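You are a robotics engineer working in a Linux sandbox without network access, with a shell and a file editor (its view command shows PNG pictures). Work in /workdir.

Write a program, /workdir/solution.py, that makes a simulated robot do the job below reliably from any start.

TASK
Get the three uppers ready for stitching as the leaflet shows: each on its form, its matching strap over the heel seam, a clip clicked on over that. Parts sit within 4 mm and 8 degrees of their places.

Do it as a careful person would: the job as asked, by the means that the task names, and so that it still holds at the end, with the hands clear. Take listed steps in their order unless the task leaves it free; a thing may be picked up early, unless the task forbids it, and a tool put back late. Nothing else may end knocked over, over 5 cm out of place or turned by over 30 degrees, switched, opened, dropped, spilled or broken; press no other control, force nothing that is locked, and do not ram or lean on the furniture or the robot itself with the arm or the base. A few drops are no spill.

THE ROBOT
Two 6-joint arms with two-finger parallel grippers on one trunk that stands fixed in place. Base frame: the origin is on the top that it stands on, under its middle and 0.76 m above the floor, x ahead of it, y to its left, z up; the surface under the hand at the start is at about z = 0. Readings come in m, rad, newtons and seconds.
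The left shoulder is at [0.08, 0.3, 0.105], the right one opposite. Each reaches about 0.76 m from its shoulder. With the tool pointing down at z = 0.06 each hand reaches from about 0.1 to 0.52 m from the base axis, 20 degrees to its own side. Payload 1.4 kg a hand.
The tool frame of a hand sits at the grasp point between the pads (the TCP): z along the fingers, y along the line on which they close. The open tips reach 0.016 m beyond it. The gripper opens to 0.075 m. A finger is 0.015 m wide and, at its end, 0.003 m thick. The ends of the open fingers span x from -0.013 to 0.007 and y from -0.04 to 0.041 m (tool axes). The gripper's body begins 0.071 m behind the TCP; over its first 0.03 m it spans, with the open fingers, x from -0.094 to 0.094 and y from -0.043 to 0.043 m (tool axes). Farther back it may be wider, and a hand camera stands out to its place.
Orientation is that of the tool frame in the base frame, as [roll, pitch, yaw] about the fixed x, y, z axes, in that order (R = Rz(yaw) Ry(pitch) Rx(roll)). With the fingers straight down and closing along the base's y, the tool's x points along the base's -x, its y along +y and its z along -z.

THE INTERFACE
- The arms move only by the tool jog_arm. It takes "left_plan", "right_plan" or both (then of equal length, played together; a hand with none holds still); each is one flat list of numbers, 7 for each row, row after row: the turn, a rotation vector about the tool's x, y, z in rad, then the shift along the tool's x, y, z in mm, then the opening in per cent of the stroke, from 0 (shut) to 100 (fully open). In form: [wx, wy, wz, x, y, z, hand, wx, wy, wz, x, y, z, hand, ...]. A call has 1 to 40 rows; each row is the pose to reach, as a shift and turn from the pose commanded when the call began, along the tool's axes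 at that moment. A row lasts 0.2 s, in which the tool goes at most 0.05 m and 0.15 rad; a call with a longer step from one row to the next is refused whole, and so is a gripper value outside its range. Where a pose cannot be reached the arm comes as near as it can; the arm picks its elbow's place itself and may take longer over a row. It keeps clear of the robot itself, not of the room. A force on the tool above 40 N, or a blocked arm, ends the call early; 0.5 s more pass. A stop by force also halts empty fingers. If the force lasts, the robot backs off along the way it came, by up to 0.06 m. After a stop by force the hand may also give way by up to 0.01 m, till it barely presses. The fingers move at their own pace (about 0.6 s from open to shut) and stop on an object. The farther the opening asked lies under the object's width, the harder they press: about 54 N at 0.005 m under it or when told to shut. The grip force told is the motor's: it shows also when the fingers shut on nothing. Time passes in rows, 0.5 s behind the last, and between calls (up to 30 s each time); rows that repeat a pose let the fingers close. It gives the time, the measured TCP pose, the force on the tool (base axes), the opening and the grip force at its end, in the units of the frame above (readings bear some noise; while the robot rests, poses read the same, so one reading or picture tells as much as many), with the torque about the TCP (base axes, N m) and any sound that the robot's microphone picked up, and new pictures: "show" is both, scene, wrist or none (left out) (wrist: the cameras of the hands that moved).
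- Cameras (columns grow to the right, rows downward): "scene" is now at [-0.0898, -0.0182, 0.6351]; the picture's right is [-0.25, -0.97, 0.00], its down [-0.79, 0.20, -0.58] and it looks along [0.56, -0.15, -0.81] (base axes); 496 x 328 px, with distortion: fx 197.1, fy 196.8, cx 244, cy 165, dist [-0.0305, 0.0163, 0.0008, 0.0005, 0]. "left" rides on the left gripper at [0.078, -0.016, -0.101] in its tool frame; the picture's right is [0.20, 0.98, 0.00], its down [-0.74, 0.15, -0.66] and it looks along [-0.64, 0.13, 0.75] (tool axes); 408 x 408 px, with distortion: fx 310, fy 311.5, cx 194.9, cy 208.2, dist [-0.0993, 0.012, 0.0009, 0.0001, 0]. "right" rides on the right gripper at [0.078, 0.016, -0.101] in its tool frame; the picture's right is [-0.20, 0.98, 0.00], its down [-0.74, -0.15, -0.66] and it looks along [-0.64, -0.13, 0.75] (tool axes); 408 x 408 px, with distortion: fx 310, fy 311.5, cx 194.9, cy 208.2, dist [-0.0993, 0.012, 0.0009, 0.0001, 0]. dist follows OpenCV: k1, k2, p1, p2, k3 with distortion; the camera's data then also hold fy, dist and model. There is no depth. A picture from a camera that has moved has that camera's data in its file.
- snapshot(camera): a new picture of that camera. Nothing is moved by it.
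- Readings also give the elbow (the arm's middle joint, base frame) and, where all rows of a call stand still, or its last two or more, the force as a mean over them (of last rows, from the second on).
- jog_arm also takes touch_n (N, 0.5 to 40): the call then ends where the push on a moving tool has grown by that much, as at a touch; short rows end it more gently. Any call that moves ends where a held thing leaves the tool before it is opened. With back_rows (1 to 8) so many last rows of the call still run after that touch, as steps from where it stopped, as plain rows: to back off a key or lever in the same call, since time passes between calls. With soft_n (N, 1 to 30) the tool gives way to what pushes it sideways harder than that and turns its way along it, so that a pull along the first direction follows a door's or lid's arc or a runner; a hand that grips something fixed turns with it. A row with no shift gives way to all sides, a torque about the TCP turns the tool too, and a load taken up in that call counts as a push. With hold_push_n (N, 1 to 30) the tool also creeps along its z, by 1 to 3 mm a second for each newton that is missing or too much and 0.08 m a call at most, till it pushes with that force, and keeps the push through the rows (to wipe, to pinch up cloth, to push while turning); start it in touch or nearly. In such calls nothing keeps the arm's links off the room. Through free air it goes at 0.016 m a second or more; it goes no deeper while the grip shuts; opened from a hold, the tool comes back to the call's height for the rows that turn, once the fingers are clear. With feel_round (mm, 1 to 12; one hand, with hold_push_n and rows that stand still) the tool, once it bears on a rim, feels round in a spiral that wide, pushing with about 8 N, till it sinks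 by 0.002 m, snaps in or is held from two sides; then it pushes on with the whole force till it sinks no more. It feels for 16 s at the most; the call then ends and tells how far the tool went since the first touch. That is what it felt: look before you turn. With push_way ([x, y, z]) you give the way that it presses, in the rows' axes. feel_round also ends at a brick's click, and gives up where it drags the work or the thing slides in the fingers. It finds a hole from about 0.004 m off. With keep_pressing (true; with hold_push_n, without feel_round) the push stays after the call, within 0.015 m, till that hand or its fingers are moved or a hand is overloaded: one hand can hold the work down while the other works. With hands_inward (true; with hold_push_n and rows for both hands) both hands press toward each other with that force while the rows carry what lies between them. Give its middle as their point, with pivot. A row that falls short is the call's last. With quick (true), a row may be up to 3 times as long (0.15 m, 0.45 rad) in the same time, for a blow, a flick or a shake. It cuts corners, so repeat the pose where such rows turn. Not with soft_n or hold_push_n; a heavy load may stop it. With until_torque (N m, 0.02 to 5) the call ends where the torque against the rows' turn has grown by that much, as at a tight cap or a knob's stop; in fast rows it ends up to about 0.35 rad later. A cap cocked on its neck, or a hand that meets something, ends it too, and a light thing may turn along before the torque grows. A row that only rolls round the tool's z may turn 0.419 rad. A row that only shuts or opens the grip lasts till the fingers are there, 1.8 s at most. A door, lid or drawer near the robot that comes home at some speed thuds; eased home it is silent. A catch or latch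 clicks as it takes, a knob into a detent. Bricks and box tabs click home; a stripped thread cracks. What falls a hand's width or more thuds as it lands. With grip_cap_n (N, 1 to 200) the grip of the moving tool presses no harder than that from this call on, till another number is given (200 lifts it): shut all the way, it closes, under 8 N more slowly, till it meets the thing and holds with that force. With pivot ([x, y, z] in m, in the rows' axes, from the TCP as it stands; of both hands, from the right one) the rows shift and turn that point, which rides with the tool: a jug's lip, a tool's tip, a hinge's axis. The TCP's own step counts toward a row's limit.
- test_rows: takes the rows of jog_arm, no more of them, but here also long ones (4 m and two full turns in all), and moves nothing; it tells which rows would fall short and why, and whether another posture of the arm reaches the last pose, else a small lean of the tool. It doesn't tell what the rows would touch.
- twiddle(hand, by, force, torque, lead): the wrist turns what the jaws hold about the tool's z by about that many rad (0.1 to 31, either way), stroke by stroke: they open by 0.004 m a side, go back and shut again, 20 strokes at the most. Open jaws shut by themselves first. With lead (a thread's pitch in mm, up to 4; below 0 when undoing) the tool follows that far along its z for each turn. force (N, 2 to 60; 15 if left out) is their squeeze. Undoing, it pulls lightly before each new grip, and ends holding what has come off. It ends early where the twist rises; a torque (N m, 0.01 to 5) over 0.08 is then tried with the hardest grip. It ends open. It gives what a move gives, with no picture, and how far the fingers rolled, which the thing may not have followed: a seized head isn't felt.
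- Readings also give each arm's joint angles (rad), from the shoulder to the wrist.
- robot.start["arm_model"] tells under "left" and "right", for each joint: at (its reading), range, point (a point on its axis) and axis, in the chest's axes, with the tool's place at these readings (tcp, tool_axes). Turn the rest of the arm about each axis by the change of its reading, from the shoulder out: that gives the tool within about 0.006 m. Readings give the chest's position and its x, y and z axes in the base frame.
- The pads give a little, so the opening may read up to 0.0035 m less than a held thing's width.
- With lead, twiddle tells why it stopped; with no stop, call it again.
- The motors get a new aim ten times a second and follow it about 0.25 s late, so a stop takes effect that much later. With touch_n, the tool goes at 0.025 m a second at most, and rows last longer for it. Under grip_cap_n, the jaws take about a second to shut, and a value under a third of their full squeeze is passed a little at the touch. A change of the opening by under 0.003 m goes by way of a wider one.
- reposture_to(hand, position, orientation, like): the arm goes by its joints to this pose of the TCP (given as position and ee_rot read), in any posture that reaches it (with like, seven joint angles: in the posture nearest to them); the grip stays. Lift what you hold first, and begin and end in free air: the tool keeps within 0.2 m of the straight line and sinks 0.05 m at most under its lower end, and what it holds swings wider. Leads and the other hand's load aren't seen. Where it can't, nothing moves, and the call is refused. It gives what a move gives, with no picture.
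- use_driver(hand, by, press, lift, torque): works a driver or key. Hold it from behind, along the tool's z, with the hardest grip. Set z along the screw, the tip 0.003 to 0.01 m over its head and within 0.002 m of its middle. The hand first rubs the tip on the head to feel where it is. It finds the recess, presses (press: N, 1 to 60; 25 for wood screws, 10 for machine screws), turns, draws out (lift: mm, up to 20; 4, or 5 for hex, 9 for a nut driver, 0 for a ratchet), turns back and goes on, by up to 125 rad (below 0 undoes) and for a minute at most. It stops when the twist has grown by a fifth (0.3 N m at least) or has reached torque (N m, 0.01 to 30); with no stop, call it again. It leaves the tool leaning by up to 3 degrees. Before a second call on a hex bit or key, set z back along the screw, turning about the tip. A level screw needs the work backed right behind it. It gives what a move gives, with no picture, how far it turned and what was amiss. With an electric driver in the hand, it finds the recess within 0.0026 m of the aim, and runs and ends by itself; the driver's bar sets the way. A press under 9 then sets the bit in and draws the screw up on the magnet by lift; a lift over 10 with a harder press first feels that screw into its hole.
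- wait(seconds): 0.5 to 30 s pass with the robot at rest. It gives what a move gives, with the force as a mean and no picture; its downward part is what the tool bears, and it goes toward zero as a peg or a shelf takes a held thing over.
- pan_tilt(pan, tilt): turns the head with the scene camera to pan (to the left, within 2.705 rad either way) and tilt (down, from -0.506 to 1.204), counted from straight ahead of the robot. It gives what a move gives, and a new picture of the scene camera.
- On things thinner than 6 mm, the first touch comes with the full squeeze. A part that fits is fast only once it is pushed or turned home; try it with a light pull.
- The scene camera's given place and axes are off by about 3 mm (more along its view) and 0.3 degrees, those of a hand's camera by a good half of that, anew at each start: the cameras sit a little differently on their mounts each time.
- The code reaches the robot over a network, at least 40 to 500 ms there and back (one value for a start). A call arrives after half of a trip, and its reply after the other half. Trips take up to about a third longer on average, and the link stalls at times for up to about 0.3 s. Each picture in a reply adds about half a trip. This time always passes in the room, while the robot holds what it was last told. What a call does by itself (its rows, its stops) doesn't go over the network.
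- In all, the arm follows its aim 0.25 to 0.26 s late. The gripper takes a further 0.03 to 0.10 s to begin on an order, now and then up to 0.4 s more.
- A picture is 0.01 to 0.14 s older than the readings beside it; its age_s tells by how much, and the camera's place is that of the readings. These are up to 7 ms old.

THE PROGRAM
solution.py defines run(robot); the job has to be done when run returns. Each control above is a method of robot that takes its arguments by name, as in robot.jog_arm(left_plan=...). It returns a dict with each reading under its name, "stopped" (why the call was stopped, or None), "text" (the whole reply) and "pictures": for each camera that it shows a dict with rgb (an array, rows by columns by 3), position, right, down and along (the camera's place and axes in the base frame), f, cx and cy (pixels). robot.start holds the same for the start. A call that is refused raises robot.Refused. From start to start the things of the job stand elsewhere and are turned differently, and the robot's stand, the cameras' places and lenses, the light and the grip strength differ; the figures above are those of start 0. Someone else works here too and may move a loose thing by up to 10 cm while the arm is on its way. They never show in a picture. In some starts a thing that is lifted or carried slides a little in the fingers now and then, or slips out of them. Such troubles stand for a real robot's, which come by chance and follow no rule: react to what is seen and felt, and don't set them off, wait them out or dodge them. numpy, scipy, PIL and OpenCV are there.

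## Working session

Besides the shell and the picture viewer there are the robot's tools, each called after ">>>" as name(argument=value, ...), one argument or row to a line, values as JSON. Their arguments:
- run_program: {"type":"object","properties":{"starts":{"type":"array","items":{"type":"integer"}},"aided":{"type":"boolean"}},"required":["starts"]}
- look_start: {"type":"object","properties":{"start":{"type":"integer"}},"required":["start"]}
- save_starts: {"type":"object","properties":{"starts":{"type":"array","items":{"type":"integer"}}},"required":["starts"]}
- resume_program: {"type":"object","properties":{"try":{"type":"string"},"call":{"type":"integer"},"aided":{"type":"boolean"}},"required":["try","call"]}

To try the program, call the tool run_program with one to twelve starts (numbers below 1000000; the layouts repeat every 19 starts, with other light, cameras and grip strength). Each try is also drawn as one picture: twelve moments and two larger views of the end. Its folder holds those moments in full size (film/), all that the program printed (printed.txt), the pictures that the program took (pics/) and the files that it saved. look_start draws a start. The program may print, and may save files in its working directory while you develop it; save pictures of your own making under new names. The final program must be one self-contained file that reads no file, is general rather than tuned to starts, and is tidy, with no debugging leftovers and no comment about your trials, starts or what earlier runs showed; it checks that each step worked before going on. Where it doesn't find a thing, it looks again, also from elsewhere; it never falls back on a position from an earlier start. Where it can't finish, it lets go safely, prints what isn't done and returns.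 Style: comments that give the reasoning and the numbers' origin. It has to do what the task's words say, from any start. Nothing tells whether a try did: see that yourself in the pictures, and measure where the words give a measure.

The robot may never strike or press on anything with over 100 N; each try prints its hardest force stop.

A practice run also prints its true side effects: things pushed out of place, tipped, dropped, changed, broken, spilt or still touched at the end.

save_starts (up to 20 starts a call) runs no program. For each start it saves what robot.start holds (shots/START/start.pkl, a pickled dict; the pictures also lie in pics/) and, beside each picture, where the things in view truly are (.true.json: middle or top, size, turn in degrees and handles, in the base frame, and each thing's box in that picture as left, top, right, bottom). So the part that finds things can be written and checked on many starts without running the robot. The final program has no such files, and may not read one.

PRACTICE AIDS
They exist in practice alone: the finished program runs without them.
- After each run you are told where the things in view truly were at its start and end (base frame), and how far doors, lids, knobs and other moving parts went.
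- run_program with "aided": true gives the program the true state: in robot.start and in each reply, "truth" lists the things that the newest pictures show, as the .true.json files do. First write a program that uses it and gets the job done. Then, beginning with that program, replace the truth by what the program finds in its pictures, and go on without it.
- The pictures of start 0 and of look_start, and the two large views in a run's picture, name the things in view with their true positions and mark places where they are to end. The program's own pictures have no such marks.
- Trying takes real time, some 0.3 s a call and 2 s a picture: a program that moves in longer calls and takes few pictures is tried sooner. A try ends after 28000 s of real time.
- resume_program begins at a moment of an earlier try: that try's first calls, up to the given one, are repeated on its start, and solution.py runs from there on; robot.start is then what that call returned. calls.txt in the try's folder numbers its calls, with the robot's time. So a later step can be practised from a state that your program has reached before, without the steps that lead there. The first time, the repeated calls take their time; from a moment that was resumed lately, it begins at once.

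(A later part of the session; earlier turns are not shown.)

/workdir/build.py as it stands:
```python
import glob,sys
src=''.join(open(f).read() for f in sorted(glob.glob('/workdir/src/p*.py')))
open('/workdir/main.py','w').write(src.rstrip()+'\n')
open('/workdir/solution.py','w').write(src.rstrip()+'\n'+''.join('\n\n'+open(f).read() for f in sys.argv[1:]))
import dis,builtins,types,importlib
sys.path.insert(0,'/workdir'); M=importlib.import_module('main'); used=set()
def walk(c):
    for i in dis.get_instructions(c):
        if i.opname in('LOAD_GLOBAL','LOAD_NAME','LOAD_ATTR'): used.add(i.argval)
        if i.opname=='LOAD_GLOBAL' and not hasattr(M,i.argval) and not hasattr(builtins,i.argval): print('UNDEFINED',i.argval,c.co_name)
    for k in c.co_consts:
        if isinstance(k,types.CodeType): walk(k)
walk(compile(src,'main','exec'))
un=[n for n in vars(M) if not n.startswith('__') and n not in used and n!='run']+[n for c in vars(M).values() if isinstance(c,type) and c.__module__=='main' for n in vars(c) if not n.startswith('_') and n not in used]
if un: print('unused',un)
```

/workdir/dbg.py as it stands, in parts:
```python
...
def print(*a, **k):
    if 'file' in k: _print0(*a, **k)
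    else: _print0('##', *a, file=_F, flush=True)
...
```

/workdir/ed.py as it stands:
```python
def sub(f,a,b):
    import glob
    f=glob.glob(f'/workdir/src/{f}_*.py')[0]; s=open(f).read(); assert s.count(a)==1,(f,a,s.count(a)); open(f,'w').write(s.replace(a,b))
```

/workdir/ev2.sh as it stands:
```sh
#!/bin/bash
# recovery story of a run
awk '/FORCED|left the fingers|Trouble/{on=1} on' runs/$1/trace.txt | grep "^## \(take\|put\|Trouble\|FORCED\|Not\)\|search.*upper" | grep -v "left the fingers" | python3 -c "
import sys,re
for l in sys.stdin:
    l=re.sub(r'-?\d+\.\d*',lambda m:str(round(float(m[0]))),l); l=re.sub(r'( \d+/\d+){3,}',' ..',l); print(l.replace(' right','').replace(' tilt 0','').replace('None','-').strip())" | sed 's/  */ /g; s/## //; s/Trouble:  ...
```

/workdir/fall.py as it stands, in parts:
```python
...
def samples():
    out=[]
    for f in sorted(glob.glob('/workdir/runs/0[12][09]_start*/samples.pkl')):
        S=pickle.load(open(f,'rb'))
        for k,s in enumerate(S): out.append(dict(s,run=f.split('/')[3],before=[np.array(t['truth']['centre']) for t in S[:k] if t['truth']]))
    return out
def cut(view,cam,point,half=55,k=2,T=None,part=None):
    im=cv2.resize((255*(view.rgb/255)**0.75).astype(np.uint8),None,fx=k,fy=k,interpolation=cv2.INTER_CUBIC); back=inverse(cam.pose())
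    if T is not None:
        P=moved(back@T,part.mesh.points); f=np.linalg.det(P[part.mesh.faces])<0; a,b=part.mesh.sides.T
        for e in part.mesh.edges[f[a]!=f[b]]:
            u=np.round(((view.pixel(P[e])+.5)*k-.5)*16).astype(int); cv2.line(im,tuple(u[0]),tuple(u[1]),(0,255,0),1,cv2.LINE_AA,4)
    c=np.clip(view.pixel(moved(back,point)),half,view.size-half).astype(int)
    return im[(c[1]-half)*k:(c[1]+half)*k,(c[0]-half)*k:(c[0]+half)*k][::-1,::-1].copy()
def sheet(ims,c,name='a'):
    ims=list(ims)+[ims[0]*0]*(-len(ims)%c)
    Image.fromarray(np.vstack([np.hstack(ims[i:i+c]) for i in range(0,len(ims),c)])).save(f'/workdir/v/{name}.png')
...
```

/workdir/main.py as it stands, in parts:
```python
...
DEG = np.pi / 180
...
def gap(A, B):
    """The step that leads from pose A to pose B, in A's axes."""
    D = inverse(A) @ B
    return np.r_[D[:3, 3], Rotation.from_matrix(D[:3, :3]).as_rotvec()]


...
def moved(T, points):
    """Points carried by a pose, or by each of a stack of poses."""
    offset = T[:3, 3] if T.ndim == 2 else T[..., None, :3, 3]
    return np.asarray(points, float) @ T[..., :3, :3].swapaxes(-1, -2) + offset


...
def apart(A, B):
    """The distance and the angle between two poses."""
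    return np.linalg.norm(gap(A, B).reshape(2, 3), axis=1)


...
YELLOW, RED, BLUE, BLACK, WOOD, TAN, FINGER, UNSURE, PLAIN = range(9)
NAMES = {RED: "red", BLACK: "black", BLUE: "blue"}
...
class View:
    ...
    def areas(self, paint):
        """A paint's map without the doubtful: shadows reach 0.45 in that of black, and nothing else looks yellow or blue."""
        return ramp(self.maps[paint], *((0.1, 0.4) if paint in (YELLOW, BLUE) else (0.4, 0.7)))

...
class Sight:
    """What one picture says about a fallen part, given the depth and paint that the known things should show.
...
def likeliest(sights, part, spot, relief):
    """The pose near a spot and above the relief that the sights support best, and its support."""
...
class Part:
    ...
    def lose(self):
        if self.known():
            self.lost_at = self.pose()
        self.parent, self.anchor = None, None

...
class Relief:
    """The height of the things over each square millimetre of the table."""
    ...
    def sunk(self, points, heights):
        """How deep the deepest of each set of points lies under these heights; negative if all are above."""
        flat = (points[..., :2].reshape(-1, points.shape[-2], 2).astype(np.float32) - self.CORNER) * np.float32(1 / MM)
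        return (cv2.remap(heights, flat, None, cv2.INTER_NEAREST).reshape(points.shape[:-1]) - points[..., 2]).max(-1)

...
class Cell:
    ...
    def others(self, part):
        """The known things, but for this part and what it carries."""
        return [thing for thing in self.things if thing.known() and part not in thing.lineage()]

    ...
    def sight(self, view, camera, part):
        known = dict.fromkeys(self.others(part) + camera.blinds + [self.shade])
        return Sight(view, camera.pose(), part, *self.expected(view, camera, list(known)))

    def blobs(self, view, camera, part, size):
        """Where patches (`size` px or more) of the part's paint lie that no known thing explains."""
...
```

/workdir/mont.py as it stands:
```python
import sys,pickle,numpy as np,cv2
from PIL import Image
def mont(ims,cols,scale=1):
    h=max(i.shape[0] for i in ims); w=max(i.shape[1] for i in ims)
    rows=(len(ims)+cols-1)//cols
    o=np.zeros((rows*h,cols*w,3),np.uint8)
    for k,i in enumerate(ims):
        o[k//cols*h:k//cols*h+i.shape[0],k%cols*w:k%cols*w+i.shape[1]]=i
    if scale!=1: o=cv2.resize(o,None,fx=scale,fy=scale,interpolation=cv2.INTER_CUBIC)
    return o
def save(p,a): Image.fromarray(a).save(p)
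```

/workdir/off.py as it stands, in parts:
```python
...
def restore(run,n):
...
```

```bash
cd /workdir && sed -n 454,520p runs/028_start63/trace.txt | cut -c1-160 | grep -v "^c[0-9]"; echo ....; sed -n 869,1000p runs/028_start71/trace.txt | cut -c1-160 | grep -v "^c[0-9]" | head -70; cat fall.py | head -40
```

```text
## FORCED drop black strap row 10
## Trouble: the black strap has left the fingers.
  fit96 c397 board:91/93 fingers:108/111 cam [ 0.1  0.1 -0.2 -0.2 -0.   0.1]
  fit97 c399 board:93/135 fingers:90/91 cam [ 0.1  0.1  0.3 -0.  -0.1  0. ]
  fit98 c401 board:64/82 fingers:91/95 cam [ 0.   0.2  0.3 -0.1  0.1 -0. ]
  fit99 c403 board:64/64 fingers:99/113 cam [ 0.1 -0.1  0.  -0.   0.1  0. ]
  fit100 c405 board:49/52 fingers:117/123 cam [ 0.3  0.5 -0.1 -0.  -0.   0. ]
  fit101 c408 board:109/138 fingers:80/82 cam [ 0.2  0.1  0.4 -0.1 -0.1  0.1]
  fit102 c410 board:61/68 fingers:80/83 cam [ 0.2  0.2  0.2 -0.1  0.1 -0. ]
  fit103 c412 board:64/64 fingers:64/72 cam [ 0.1 -0.1 -0.   0.   0.1 -0. ]
  fit104 c414 board:62/63 fingers:140/155 cam [-0.4 -0.3  0.4 -0.2  0.1 -0.1]
  fit105 c417 board:114/116 fingers:87/91 cam [-0.1  0.1  0.  -0.2 -0.   0.2]
  fit106 c419 board:81/81 fingers:135/136 cam [ 0.2  0.1 -0.4  0.1 -0.   0. ]
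  fit107 c421 board:39/66 fingers:75/78 cam [-0.1 -0.  -0.2  0.   0.   0. ]
  fit108 c423 board:18/20 fingers:63/76 cam [ 0.1  0.1  0.1 -0.  -0.  -0. ]
  fit109 c425 board:22/23 fingers:118/130 cam [ 0.1 -0.1  0.2 -0.1 -0.1  0.1]
  fit110 c427 board:39/41 fingers:134/138 cam [ 0.1 -0.1 -0.1  0.1  0.  -0. ]
  fit111 c429 board:37/39 fingers:147/153 cam [ 0.   0.2 -0.  -0.1  0.1  0.1]
  fit112 c431 board:2/2 fingers:124/130 cam [-0.  0. -0. -0.  0.  0.]
  fit113 c433 board:0/0 fingers:167/170 cam [-0. -0. -0. -0. -0.  0.]
  fit114 c435 board:0/0 fingers:169/169 cam [-0. -0. -0. -0. -0.  0.]
  fit115 c437 board:0/0 fingers:163/164 cam [-0. -0. -0.  0. -0.  0.]
  fit116 c439 board:0/0 fingers:139/143 cam [ 0. -0. -0.  0.  0.  0.]
  fit117 c442 board:0/0 fingers:163/165 cam [ 0. -0. -0. -0. -0. -0.]
  fit118 c444 board:0/0 fingers:162/165 cam [ 0. -0. -0. -0. -0.  0.]
  fit119 c446 board:0/0 fingers:151/152 cam [-0. -0. -0.  0. -0.  0.]
  fit120 c448 board:0/0 fingers:126/126 cam [ 0. -0. -0.  0.  0.  0.]
  fit121 c451 board:85/85 fingers:168/169 cam [ 0.   0.5 -0.3 -0.1  0.   0.1]
  fit122 c453 board:45/48 fingers:161/162 cam [ 0.  -0.   0.2 -0.1 -0.  -0. ]
## Trouble: the black strap is nowhere to be seen.
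  fit123 c456 red upper:267/269 red strap:34/35 board:111/119 fingers:111/125 cam [-0.2  0.1  0.2 -0.1  0.  -0.1]
## inspect red upper [-0.4 -0.3  0.   0.   0.   0.4] red strap [ 1.2  0.4  0.   0.4  0.4 -0.5]
....
## FORCED drop clip row 10
## Trouble: the clip has left the fingers.
  fit173 c750 board:77/78 fingers:142/143 cam [ 0.7 -0.1  0.1 -0.   0.2 -0. ]
  fit174 c752 board:96/96 fingers:155/157 cam [ 0.1 -0.1 -0.1 -0.  -0.1  0. ]
  fit175 c754 board:41/42 fingers:132/135 cam [ 0.1  0.3  0.  -0.1  0.1  0.2]
  fit176 c756 board:39/42 fingers:129/135 cam [ 0.   0.   0.1  0.  -0.1  0. ]
  fit177 c758 board:21/26 fingers:108/140 cam [ 0.   0.1 -0.1 -0.2  0.2  0. ]
  fit178 c760 board:1/1 fingers:131/132 cam [ 0.  0. -0. -0.  0.  0.]
  fit179 c762 board:26/27 fingers:142/145 cam [-0.   0.1  0.1 -0.  -0.1  0.1]
## Trouble: the clip is nowhere to be seen.
  fit180 c765 red upper:257/258 red strap:10/11 clip:49/52 board:104/104 fingers:87/131 cam [ 0.8  0.3  0.6 -0.2 -0.1  0. ]
## inspect red upper [-0.3 -0.5  0.   0.   0.   0.5] red strap [ 0.9  0.4 -0.1 -0.2  0.2 -0.1] clip [  0.1   0.7   2.1  -0.7   0.5 179.7]
  fit181 c767 black upper:243/247 black strap:14/14 clip:49/49 board:95/97 fingers:89/131 cam [-0.2  0.  -0.2 -0.1  0.   0.1]
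## inspect black upper [ 0.6  0.5  0.   0.   0.  -0.3] black strap [-2.6  0.6 -0.2 -2.3 -0.  -1.3] clip [   0.2    0.3    1.7    0.6   -0.1 -179.9]
  fit182 c769 blue upper:271/271 blue strap:32/33 board:64/64 fingers:160/160 cam [-0.1 -0.1 -0.1 -0.1 -0.   0.2]
## inspect blue upper [ 1.1  0.6  0.   0.   0.  -0.3] blue strap [-1.3  0.1 -0.   0.3  0.1 -2.2]
  fit183 c771 board:68/69 fingers:137/138 cam [-0.3  0.  -0.2  0.1  0.1 -0.1]
  fit184 c773 board:56/56 fingers:109/114 cam [-0.   0.2 -0.1  0.  -0.  -0.1]
  fit185 c775 board:0/0 fingers:177/178 cam [ 0.  0.  0.  0. -0.  0.]
  fit186 c777 board:22/22 fingers:171/178 cam [-0.2  0.1  0.  -0.  -0.  -0.1]
  fit187 c779 board:55/158 fingers:118/126 cam [ 0.4  0.2  0.4 -0.3 -0.1  0.1]
  fit188 c779 fingers:117/125 cam [ 0.  0.  0.  0. -0. -0.]
  fit189 c781 board:0/0 fingers:174/178 cam [ 0.  0.  0.  0. -0. -0.]
  fit190 c783 board:0/0 fingers:166/178 cam [ 0.  0.  0.  0. -0. -0.]
  fit191 c785 board:0/0 fingers:172/179 cam [ 0.  0.  0.  0. -0. -0.]
## Trouble: no grip gets the clip from where it is to its place.
  fit192 c788 red upper:274/278 red strap:10/13 clip:46/51 board:113/113 fingers:88/131 cam [ 0.8  0.3  0.7 -0.2 -0.1  0.1]
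## inspect red upper [-0.3 -0.4  0.   0.   0.   0.5] red strap [ 0.8  0.8 -0.1 -0.8  0.2 -0.2] clip [  -0.     0.6    2.4    0.8   -0.7 -179.7]
  fit193 c790 black upper:247/249 black strap:15/15 clip:50/50 board:99/99 fingers:90/132 cam [-0.3 -0.1 -0.4 -0.  -0.  -0. ]
## inspect black upper [ 0.6  0.4  0.   0.   0.  -0.3] black strap [-2.7  0.7 -0.2 -2.3 -0.1 -0.9] clip [   0.4    0.5    1.4    0.9   -0.2 -179.3]
  fit194 c792 blue upper:272/272 blue strap:32/32 board:66/67 fingers:167/167 cam [-0.  -0.   0.  -0.  -0.1  0. ]
## inspect blue upper [ 0.3  0.5  0.   0.   0.  -0.2] blue strap [-1.3  0.2 -0.   0.3  0.2 -2.8]
  fit195 c794 board:0/0 fingers:178/178 cam [ 0.  0.  0.  0. -0. -0.]
  fit196 c796 board:0/0 fingers:172/178 cam [ 0.  0.  0.  0. -0. -0.]
  fit197 c798 board:0/0 fingers:164/178 cam [ 0.  0.  0.  0. -0. -0.]
  fit198 c800 board:0/0 fingers:175/178 cam [ 0.  0.  0.  0. -0. -0.]
## Trouble: no grip gets the clip from where it is to its place.
  fit199 c803 red upper:270/272 red strap:9/10 clip:46/49 board:111/112 fingers:89/132 cam [ 0.7  0.3  0.7 -0.2 -0.1  0.1]
## inspect red upper [-0.3 -0.6  0.   0.   0.   0.6] red strap [ 1.   0.9 -0.1 -0.6  0.3 -0.2] clip [  0.    0.8   2.4  -1.2   0.8 179.8]
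  fit200 c805 black upper:245/248 black strap:14/14 clip:47/47 board:99/100 fingers:89/131 cam [-0.3 -0.1 -0.3 -0.   0.   0. ]
## inspect black upper [ 0.5  0.4  0.   0.   0.  -0.3] black strap [-2.6  0.7 -0.2 -2.3 -0.2 -0.7] clip [   0.7    0.7    1.1    0.7   -0.9 -179.3]
  fit201 c807 blue upper:269/269 blue strap:33/34 board:67/67 fingers:165/165 cam [-0.2  0.   0.  -0.   0.   0. ]
## inspect blue upper [-0.1  0.5  0.   0.   0.  -0.1] blue strap [-1.2  0.2 -0.1  0.2  0.2 -2.7]
  fit202 c809 board:0/0 fingers:177/177 cam [ 0.  0.  0.  0. -0. -0.]
  fit203 c811 board:0/0 fingers:171/177 cam [ 0.  0.  0.  0. -0. -0.]
  fit204 c813 board:0/0 fingers:176/178 cam [ 0.  0.  0.  0. -0. -0.]
  fit205 c815 board:0/0 fingers:173/178 cam [ 0.  0.  0.  0. -0.  0.]
## Trouble: no grip gets the clip from where it is to its place.
  fit206 c818 red upper:272/275 red strap:11/11 clip:47/49 board:108/108 fingers:89/131 cam [ 0.5  0.3  0.4 -0.2 -0.   0. ]
## inspect red upper [-0.2 -0.4  0.   0.   0.   0.5] red strap [ 0.9  1.1 -0.1 -1.   0.3 -0.2] clip [ -0.    0.7   2.5  -1.1   0.4 179.5]
  fit207 c820 black upper:247/249 black strap:14/14 clip:45/47 board:97/98 fingers:91/132 cam [-0.  -0.  -0.2  0.  -0.   0. ]
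## inspect black upper [ 0.4  0.4  0.   0.   0.  -0.2] black strap [-2.6  0.8 -0.2 -2.4 -0.1 -0.6] clip [   0.8    0.6    0.9    0.9   -0.7 -178.7]
  fit208 c822 blue upper:273/273 blue strap:34/34 board:68/69 fingers:165/165 cam [-0.1 -0.1 -0.1  0.  -0.  -0. ]
## inspect blue upper [ 0.1  0.4  0.   0.   0.  -0.1] blue strap [-1.1  0.2 -0.1  0.3  0.2 -2.4]
  fit209 c824 board:0/0 fingers:178/178 cam [ 0.  0.  0.  0. -0. -0.]
  fit210 c826 board:0/0 fingers:170/178 cam [ 0.  0.  0.  0. -0. -0.]
  fit211 c828 board:0/0 fingers:175/178 cam [ 0.  0.  0.  0. -0. -0.]
  fit212 c830 board:0/0 fingers:170/178 cam [ 0.  0.  0.  0. -0.  0.]
## Trouble: no grip gets the clip from where it is to its place.
  fit213 c833 red upper:270/272 red strap:10/12 clip:52/53 board:104/104 fingers:88/130 cam [ 0.9  0.3  0.7 -0.1 -0.1 -0.1]
## inspect red upper [-0.3 -0.6  0.   0.   0.   0.6] red strap [ 1.   1.1 -0.1 -1.   0.4 -0.2] clip [  0.1   0.7   2.2  -1.1   0.6 179.7]
  fit214 c835 black upper:246/249 black strap:14/14 clip:46/49 board:98/98 fingers:91/133 cam [-0.3 -0.2 -0.3 -0.  -0.   0. ]
## inspect black upper [ 0.5  0.4  0.   0.   0.  -0.3] black strap [-2.7  0.8 -0.2 -2.4 -0.1 -0.6] clip [   0.9    0.7    0.8    0.8   -0.5 -178.9]
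  fit215 c837 blue upper:272/273 blue strap:32/33 board:66/67 fingers:164/164 cam [-0.1 -0.1 -0.1 -0.1 -0.   0.1]
## inspect blue upper [-0.1  0.5  0.   0.   0.  -0.1] blue strap [-1.1  0.3 -0.1  0.2  0.2 -2.6]
  fit216 c839 board:0/0 fingers:178/178 cam [ 0.  0.  0.  0. -0. -0.]
  fit217 c841 board:0/0 fingers:170/178 cam [ 0.  0.  0.  0. -0. -0.]
  fit218 c843 board:0/0 fingers:167/178 cam [ 0.  0.  0.  0. -0. -0.]
  fit219 c845 board:0/0 fingers:173/178 cam [ 0.  0.  0.  0. -0. -0.]
## Trouble: no grip gets the clip from where it is to its place.
"""The dataset of fallen parts."""
from off import *
import glob
def samples():
    out=[]
    for f in sorted(glob.glob('/workdir/runs/0[12][09]_start*/samples.pkl')):
        S=pickle.load(open(f,'rb'))
        for k,s in enumerate(S): out.append(dict(s,run=f.split('/')[3],before=[np.array(t['truth']['centre']) for t in S[:k] if t['truth']]))
    return out
def cut(view,cam,point,half=55,k=2,T=None,part=None):
    im=cv2.resize((255*(view.rgb/255)**0.75).astype(np.uint8),None,fx=k,fy=k,interpolation=cv2.INTER_CUBIC); back=inverse(cam.pose())
    if T is not None:
        P=moved(back@T,part.mesh.points); f=np.linalg.det(P[part.mesh.faces])<0; a,b=part.mesh.sides.T
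        for e in part.mesh.edges[f[a]!=f[b]]:
            u=np.round(((view.pixel(P[e])+.5)*k-.5)*16).astype(int); cv2.line(im,tuple(u[0]),tuple(u[1]),(0,255,0),1,cv2.LINE_AA,4)
    c=np.clip(view.pixel(moved(back,point)),half,view.size-half).astype(int)
    return im[(c[1]-half)*k:(c[1]+half)*k,(c[0]-half)*k:(c[0]+half)*k][::-1,::-1].copy()
def sheet(ims,c,name='a'):
    ims=list(ims)+[ims[0]*0]*(-len(ims)%c)
    Image.fromarray(np.vstack([np.hstack(ims[i:i+c]) for i in range(0,len(ims),c)])).save(f'/workdir/v/{name}.png')
if __name__=='__main__':
    ims=[]
    for n,s in enumerate(samples()):
        t=s['truth']; cell,view,cam,_=restore(s['run'],s['views'][min(1,len(s['views'])-1)])
        im=cv2.resize(cut(view,cam,np.array(t['centre']) if t else s['aim'],60),(160,160),interpolation=cv2.INTER_AREA)
        cv2.putText(im,f"{n} v{len(s['views'])} "+(f"t{t['tilt']} {np.linalg.norm((t['centre']-s['drop'])[:2])*1e3:.0f}" if t else 'none'),(2,12),0,.45,(255,255,0),1); ims.append(im)
    sheet(ims,10)
```

```bash
cd /workdir && python3 build.py dbg.py drop.py >/dev/null; cat > t.py <<'E'
from fall import *
import time
run='028_start63'
for ns in [(97,98,99,100),(101,102,103,104)]:
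    sights=[];ims=[]
    for n in ns:
        cell,view,cam,_=restore(run,n); part=cell.straps[BLACK]
        b=cell.blobs(view,cam,part,6)
        print(n,[np.round(x*1e3) for x in b[:4]])
        if not sights: spot=b[0]
        sights.append(cell.sight(view,cam,part)); ims.append((view,cam))
    relief=Relief(cell.others(part))
    T,s=likeliest(sights,part,spot,relief); P=moved(T,part.mesh.points)
    print('T',gap(np.eye(4),T)*U,'mid',moved(T,part.mesh.middle)*1e3,'support',s,'sunk wide',relief.sunk(P,relief.widened)*1e3,'narrow',relief.sunk(P,relief.narrowed)*1e3)
    if ns[0]==97: 
        out=[cut(v,c,np.array([.282,-.397,.034]),55,3,T,part) for v,c in ims]
        for sg,(v,c) in zip(sights,ims):
            vv=types.SimpleNamespace(rgb=np.dstack([sg.maps[part.paint]*127+127,sg.maps[TAN]*127+127,sg.explained*255]),pixel=v.pixel,size=v.size)
            out.append(cut(vv,c,np.array([.282,-.397,.034]),55,3))
sheet(out,4)
E
python3 t.py
```

```text
97 [array([ 280., -402.,   33.]), array([ 269., -409.,   32.])]
98 [array([ 283., -400.,   32.]), array([ 243., -460.,   14.]), array([ 256., -460.,   18.]), array([ 291., -460.,   17.])]
99 [array([ 267., -406.,   32.]), array([ 281., -395.,   32.]), array([ 260., -308.,   18.]), array([ 277., -311.,   18.])]
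100 [array([ 290., -309.,   18.]), array([ 275., -406.,   32.]), array([ 374., -394.,   33.]), array([ 295., -381.,   32.])]
T [ 264.8 -408.8   35.9  100.8   24.8 -107.6] mid [ 282.2 -397.    33.8] support 27.99056053161621 sunk wide 38.42113395031262 narrow 1.036000596101254
101 [array([ 267., -410.,   32.]), array([ 279., -403.,   32.])]
102 [array([ 285., -399.,   32.]), array([ 268., -399.,   32.]), array([ 215., -460.,   13.]), array([ 243., -460.,   16.])]
103 [array([ 267., -406.,   32.]), array([ 280., -396.,   32.]), array([ 278., -310.,   17.]), array([ 263., -310.,   18.])]
104 [array([ 276., -405.,   32.]), array([ 276., -309.,   18.]), array([ 263., -406.,   32.]), array([ 298., -379.,   31.])]
T [ 264.6 -409.7   35.4  100.8   24.1 -103.7] mid [ 281.6 -397.2   33.7] support 15.953315734863281 sunk wide 39.06936014153427 narrow 0.9457260968419208
```

View /workdir/v/a.png

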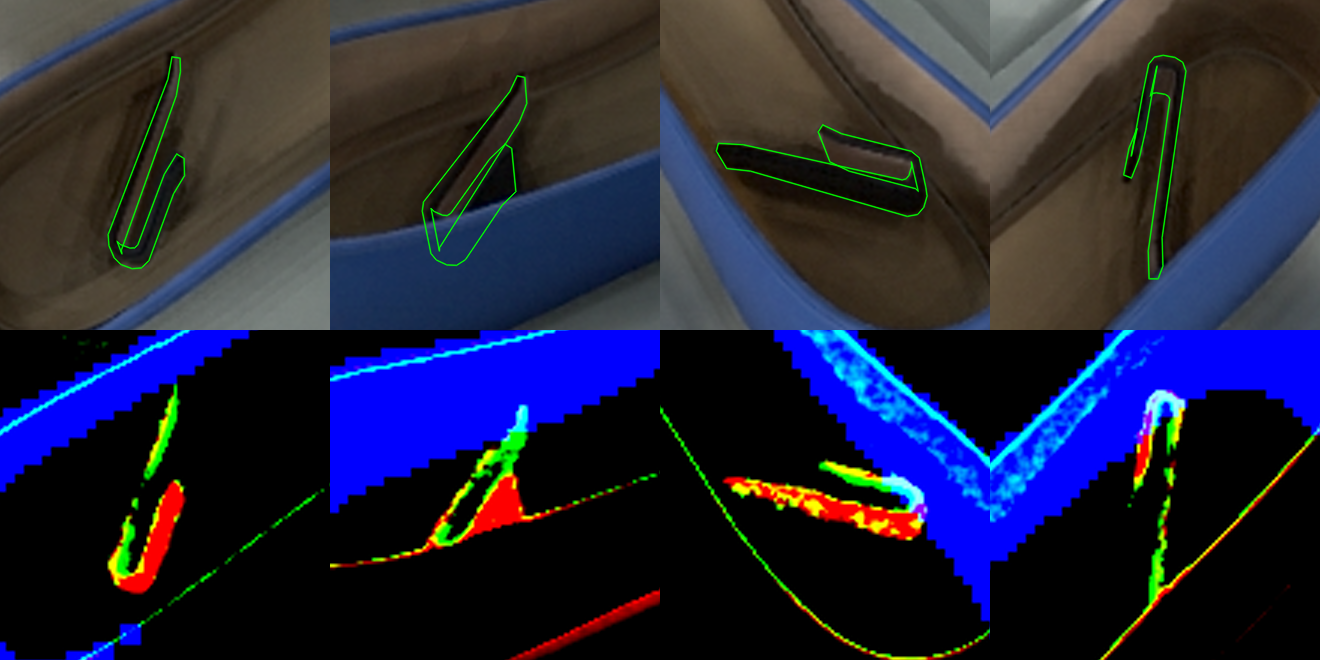

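```bash
cd /workdir && grep -l "samples()" *.py; cat > t.py <<'E'
from fall import *
S=samples(); print(len(S), S[0].keys(), S[0]['truth'])
print([ (s['name'] if 'name' in s else s.get('part'), len(s['views'])) for s in S][:5])
E
python3 t.py; for f in $(grep -l "samples()" t*.py); do echo "== $f"; head -30 $f; done | head -80
```

```text
fall.py
gr.py
gr2.py
mv.py
mv2.py
mv3.py
prepall.py
69 dict_keys(['part', 'index', 'drop', 'speed', 'truth', 'views', 'aim', 'run', 'before']) {'name': 'red folded strap', 'centre': [0.229, -0.611, 0.017], 'size': [0.015, 0.011, 0.046], 'yaw': -7.0, 'tilt': 93, 'foot_top_z': [0.011, 0.024]}
[('red strap', 5), ('black strap', 5), ('blue strap', 5), ('clip', 5), ('clip', 5)]
== t.py
from fall import *
S=samples(); print(len(S), S[0].keys(), S[0]['truth'])
print([ (s['name'] if 'name' in s else s.get('part'), len(s['views'])) for s in S][:5])
```

```bash
cd /workdir && cat > t5.py <<'E'
from fall import *
import sys, multiprocessing as mp
S=samples()
_init=Sight.__init__
def variant(k):
    def init(self,view,eye,part,depth,paint):
        _init(self,view,eye,part,depth,paint)
        if k==1: self.maps[TAN]=np.maximum(self.maps[TAN],view.darkness-1)
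        if k==2: self.maps[TAN]=np.maximum(self.maps[TAN],view.maps[WOOD]-1)
    Sight.__init__=init
def one(arg):
    run,ns,idx,truth=arg; out=[]
    for k in range(3):
        variant(k); sights=[]
        for n in ns:
            cell,view,cam,_=restore(run,n); part=cell.things[idx]; part.lose()
            if not sights:
                b=cell.blobs(view,cam,part,6); 
                b=[x for x in b if np.linalg.norm(x-truth)<0.05]
                spot=b[0] if b else truth
            sights.append(cell.sight(view,cam,part))
        relief=Relief(cell.others(part))
        T,s=likeliest(sights,part,spot,relief)
        out.append((T,s,np.linalg.norm(moved(T,part.mesh.middle)-truth)*1e3))
    return f"{run} {part.name:12s} z{truth[2]*1e3:.0f} "+' | '.join(f"{s:4.0f} e{e:4.1f} d{apart(T,out[0][0])[1]/DEG:3.0f}" for T,s,e in out)
if __name__=='__main__':
    names=['board','holder']+[n+' upper' for n in NAMES.values()]+[n+' strap' for n in NAMES.values()]
    args=[('028_start63',(97,98,99,100),names.index('black strap'),np.array([.282,-.397,.034]))]
    args+=[(s['run'],s['views'][1:5],names.index(s['part']),np.array(s['truth']['centre'])) for s in S if s['truth'] and len(s['views'])>=5 and 'strap' in s['part']]
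    print(len(args))
    with mp.Pool(2) as p:
        for l in p.imap(one,args): print(l,flush=True)
E
OMP_NUM_THREADS=1 OPENBLAS_NUM_THREADS=1 timeout 570 python3 t5.py 2>&1 | tail -60
```

```text
30
028_start63 black strap  z34   28 e 0.3 d  0 |   65 e 1.6 d 11 |   81 e 1.4 d 11
019_start0 red strap    z17  408 e 3.0 d  0 |  415 e 3.0 d  0 |  409 e 3.0 d  0
019_start0 black strap  z5  510 e 5.8 d  0 |  517 e 6.0 d  9 |  510 e 5.8 d  0
019_start0 blue strap   z17  395 e 4.3 d  0 |  402 e 4.3 d  2 |  400 e 4.3 d  0
019_start5 red strap    z12  452 e 6.7 d  0 |  458 e 6.7 d  0 |  461 e 6.7 d  0
019_start5 blue strap   z17  483 e 4.0 d  0 |  491 e 4.4 d  4 |  483 e 4.0 d  0
020_start1 red strap    z32  486 e 1.5 d  0 |  497 e 1.5 d  0 |  499 e 1.5 d  0
020_start1 black strap  z17  436 e 1.7 d  0 |  437 e 1.7 d  0 |  437 e 1.7 d  0
020_start1 blue strap   z5  478 e 2.0 d  0 |  486 e 2.5 d  0 |  478 e 2.0 d  0
020_start10 red strap    z17  519 e 3.5 d  0 |  521 e 3.5 d  0 |  519 e 3.5 d  0
020_start10 black strap  z47  135 e 3.8 d  0 |  153 e 3.8 d  2 |  160 e 3.8 d  2
020_start10 blue strap   z17  459 e 3.6 d  0 |  469 e 3.6 d  0 |  459 e 3.6 d  0
020_start13 black strap  z5  504 e 1.8 d  0 |  502 e 1.6 d  3 |  505 e 1.8 d  0
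020_start13 blue strap   z32  128 e 1.8 d  0 |  131 e 1.8 d  0 |  128 e 1.8 d  0
020_start14 black strap  z5  463 e 4.4 d  0 |  467 e 4.4 d  0 |  463 e 4.4 d  0
020_start16 red strap    z32  469 e 2.2 d  0 |  497 e 2.2 d  0 |  485 e 2.2 d  4
020_start16 blue strap   z16  280 e 3.8 d  0 |  285 e 3.8 d  0 |  281 e 4.0 d  4
020_start18 red strap    z16  366 e 6.0 d  0 |  371 e 6.6 d  6 |  368 e 6.6 d  6
020_start18 black strap  z17  512 e 5.9 d  0 |  513 e 5.9 d  1 |  513 e 5.9 d  0
020_start18 blue strap   z17  135 e 5.7 d  0 |  152 e 5.7 d  0 |  135 e 5.7 d  0
020_start2 red strap    z17  386 e 0.8 d  0 |  389 e 0.8 d  0 |  387 e 0.8 d  0
020_start2 black strap  z5  526 e 1.2 d  0 |  530 e 1.1 d  3 |  526 e 1.2 d  0
020_start6 red strap    z5  497 e 4.2 d  0 |  499 e 4.2 d  0 |  497 e 4.2 d  0
020_start6 black strap  z18  457 e 5.4 d  0 |  460 e 5.4 d  0 |  457 e 5.4 d  0
020_start6 blue strap   z34  252 e 5.1 d  0 |  256 e 4.7 d  7 |  252 e 5.1 d  0
020_start8 red strap    z33  436 e 1.0 d  0 |  447 e 1.4 d  6 |  441 e 1.1 d  0
020_start8 black strap  z12  498 e 2.4 d  0 |  502 e 2.0 d  6 |  498 e 2.4 d  0
020_start8 blue strap   z5  498 e 1.3 d  0 |  499 e 0.8 d  7 |  498 e 1.3 d  0
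020_start9 red strap    z17  344 e 6.5 d  0 |  352 e 6.0 d  3 |  345 e 6.5 d  0
020_start9 blue strap   z17  349 e 4.0 d  0 |  354 e 4.0 d  0 |  349 e 4.0 d  0
```

```bash
cd /workdir && cat > e1.py <<'E'
from ed import sub
sub('p3', """        self.maps = {TAN: 2 * view.areas(TAN) - 1, part.paint: np.minimum(2 * view.areas(part.paint) - 1, 1 - self.explained)}
""", """        self.maps = {TAN: np.maximum(2 * view.areas(TAN), view.maps[WOOD]) - 1,  # in the shade it looks like wood
                     part.paint: np.minimum(2 * view.areas(part.paint) - 1, 1 - self.explained)}
""")
sub('p8', "one against its own colour about 110.  And it must rest on something.\n        if support < 70", "one against its own colour 80 to 150.  And it must rest on something.\n        if support < 60")
E
python3 e1.py; python3 build.py dbg.py drop.py; ./ev2.sh 028_start65 | head -24; grep -n "search.*red upper" runs/028_start65/trace.txt | cut -c1-200 | head -20
```

```text
unused ['poses', 'shifts']
FORCED drop blue upper row 24
search24 c67 blue upper True 4s .. - [360 -405 0 0 0 -89] sig 0
search27 c69 blue upper True 17s .. board [347 -398 12 0 0 -90] sig 0
search30 c71 blue upper True 16s .. board [347 -398 12 0 0 -90] sig 0
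take red upper h8 from - [424 -600 0 0 0 174]
put red upper on board [340 -167 12 0 0 -90]
FORCED drop red upper row 20
search35 c89 red upper False 3s
search36 c91 red upper False 3s
search37 c94 red upper False 2s
search38 c97 red upper False 0s
search41 c101 red upper True 12s .. - [379 -227 32 -24 -25 -94] sig 6
search44 c103 red upper True 11s .. - [379 -224 30 -23 -25 -94] sig 6
take red upper h8s-8 from - [379 -224 30 -23 -25 -94]
search50 c117 red upper False 12s ..
! red upper is not where it was.
search51 c120 red upper False 2s ..
search52 c122 red upper False 2s
search53 c126 red upper False 3s ..
search54 c129 red upper False 0s
search57 c133 red upper False 13s ..
search59 c135 red upper False 13s ..
search63 c141 red upper False 11s ..
search65 c143 red upper False 11s ..
5:  search3 c3 red upper True 3s 27/27 18/23 26/26 26/26 20/25 None [ 424.2 -600.1   -0.    -0.    -0.   173.6] sig 0.3
114:  search35 c89 red upper False 3s
116:  search36 c91 red upper False 3s
119:  search37 c94 red upper False 2s
122:  search38 c97 red upper False 0s
127:  search41 c101 red upper True 12s 20/82 9/105 28/129 28/139 238/239 22/156 None [ 379.2 -227.2   31.9  -23.7  -25.1  -94.2] sig 6.0
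131:  search44 c103 red upper True 11s 13/72 10/87 152/322 15/187 327/344 328/344 None [ 379.4 -224.5   30.1  -23.1  -25.1  -94.1] sig 6.0
149:  search50 c117 red upper False 12s 31/86 13/99 7/176 14/151 90/276 132/343
153:  search51 c120 red upper False 2s 4/8 4/7 0/4 4/6 3/13
155:  search52 c122 red upper False 2s
159:  search53 c126 red upper False 3s 4/8 1/7 5/7 0/2 3/14
162:  search54 c129 red upper False 0s
167:  search57 c133 red upper False 13s 31/103 29/87 16/124 29/136 21/133 32/180
170:  search59 c135 red upper False 13s 13/79 32/111 24/130 23/135 18/168 28/183
177:  search63 c141 red upper False 11s 13/94 23/101 6/142 12/140 31/200 35/188
180:  search65 c143 red upper False 11s 5/69 6/94 8/102 10/136 29/174 31/146
185:  search68 c147 red upper False 11s 8/79 4/82 21/150 19/151 26/157 5/144
192:  search72 c153 red upper False 12s 7/72 10/99 25/161 23/148 22/202 27/199
195:  search74 c155 red upper False 15s 11/130 11/132 12/108 19/117 17/149 15/129 4/138 8/131 19/122 21/125
213:  search83 c172 red upper False 14s 14/161 17/147 22/195 25/192 12/180 15/167
```

```bash
cd /workdir && sed -n 131,150p runs/028_start65/trace.txt | cut -c1-170; python3 off.py 028_start65 41 44 45 47 50 57
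```

```text
  search44 c103 red upper True 11s 13/72 10/87 152/322 15/187 327/344 328/344 None [ 379.4 -224.5   30.1  -23.1  -25.1  -94.1] sig 6.0
## take red upper right h8s-8 from None [ 379.4 -224.5   30.1  -23.1  -25.1  -94.1]
c104 t318 l n11 [309.2 474.1 168.6] F [0.9 0.9 0.9] w75.0
c105 t322 r n17 [ 345.  -209.2  127.2] F [-0.1  0.6 -0.1] w75.0
  fit45 c106 red upper:253/256 board:68/89 fingers:143/150 cam [ 0.4  0.3  0.4 -0.1  0.   0.4]
c107 t325 r n3 [ 345.  -210.7  102.1] F [0.6 0.5 0.7] w75.0
  fit46 c108 red upper:254/256 board:111/115 fingers:110/114 cam [ 0.2 -0.  -0.   0.  -0.   0.1]
c109 t327 r n1 [ 344.1 -209.6   91.8] F [-0.2 -0.2 -0.2] w75.0
c110 t328 r n1 [ 345.8 -209.    81.9] F [2.3 1.8 2.3] w75.0
c111 t329 r n1 [ 342.9 -207.8   71.1] F [0.4 0.3 0.2] w75.0
c112 t330 r n1 [ 345.9 -210.4   62.8] F [ 0.1 -0.6  1.6] w74.9
c113 t330 r n1 [ 346.  -210.4   62.5] F [-0.6  0.8  2.8] w74.9
c114 t331 r n1 [ 346.1 -210.4   62.2] F [0.7 0.3 6.9] w74.5
c115 t332 r n1 [ 346.  -210.7   61.9] F [0.7 2.6 7.9] w74.5
c116 t333 r n1 [ 345.4 -211.    62.5] F [-1.6  0.2  2.9] w74.6
  fit47 c117 red upper:61/260 board:4/92 fingers:65/75 cam [ 0.7 -0.1 -0.3 -0.  -0.1 -0. ]
  fit48 c117 red upper:44/256 fingers:65/76 cam [-0.2 -0.1 -0.   0.  -0.   0. ]
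  fit49 c117 fingers:65/76 cam [-0. -0. -0. -0.  0. -0.]
  search50 c117 red upper False 12s 31/86 13/99 7/176 14/151 90/276 132/343
## Trouble: the red upper is not where it was.
```

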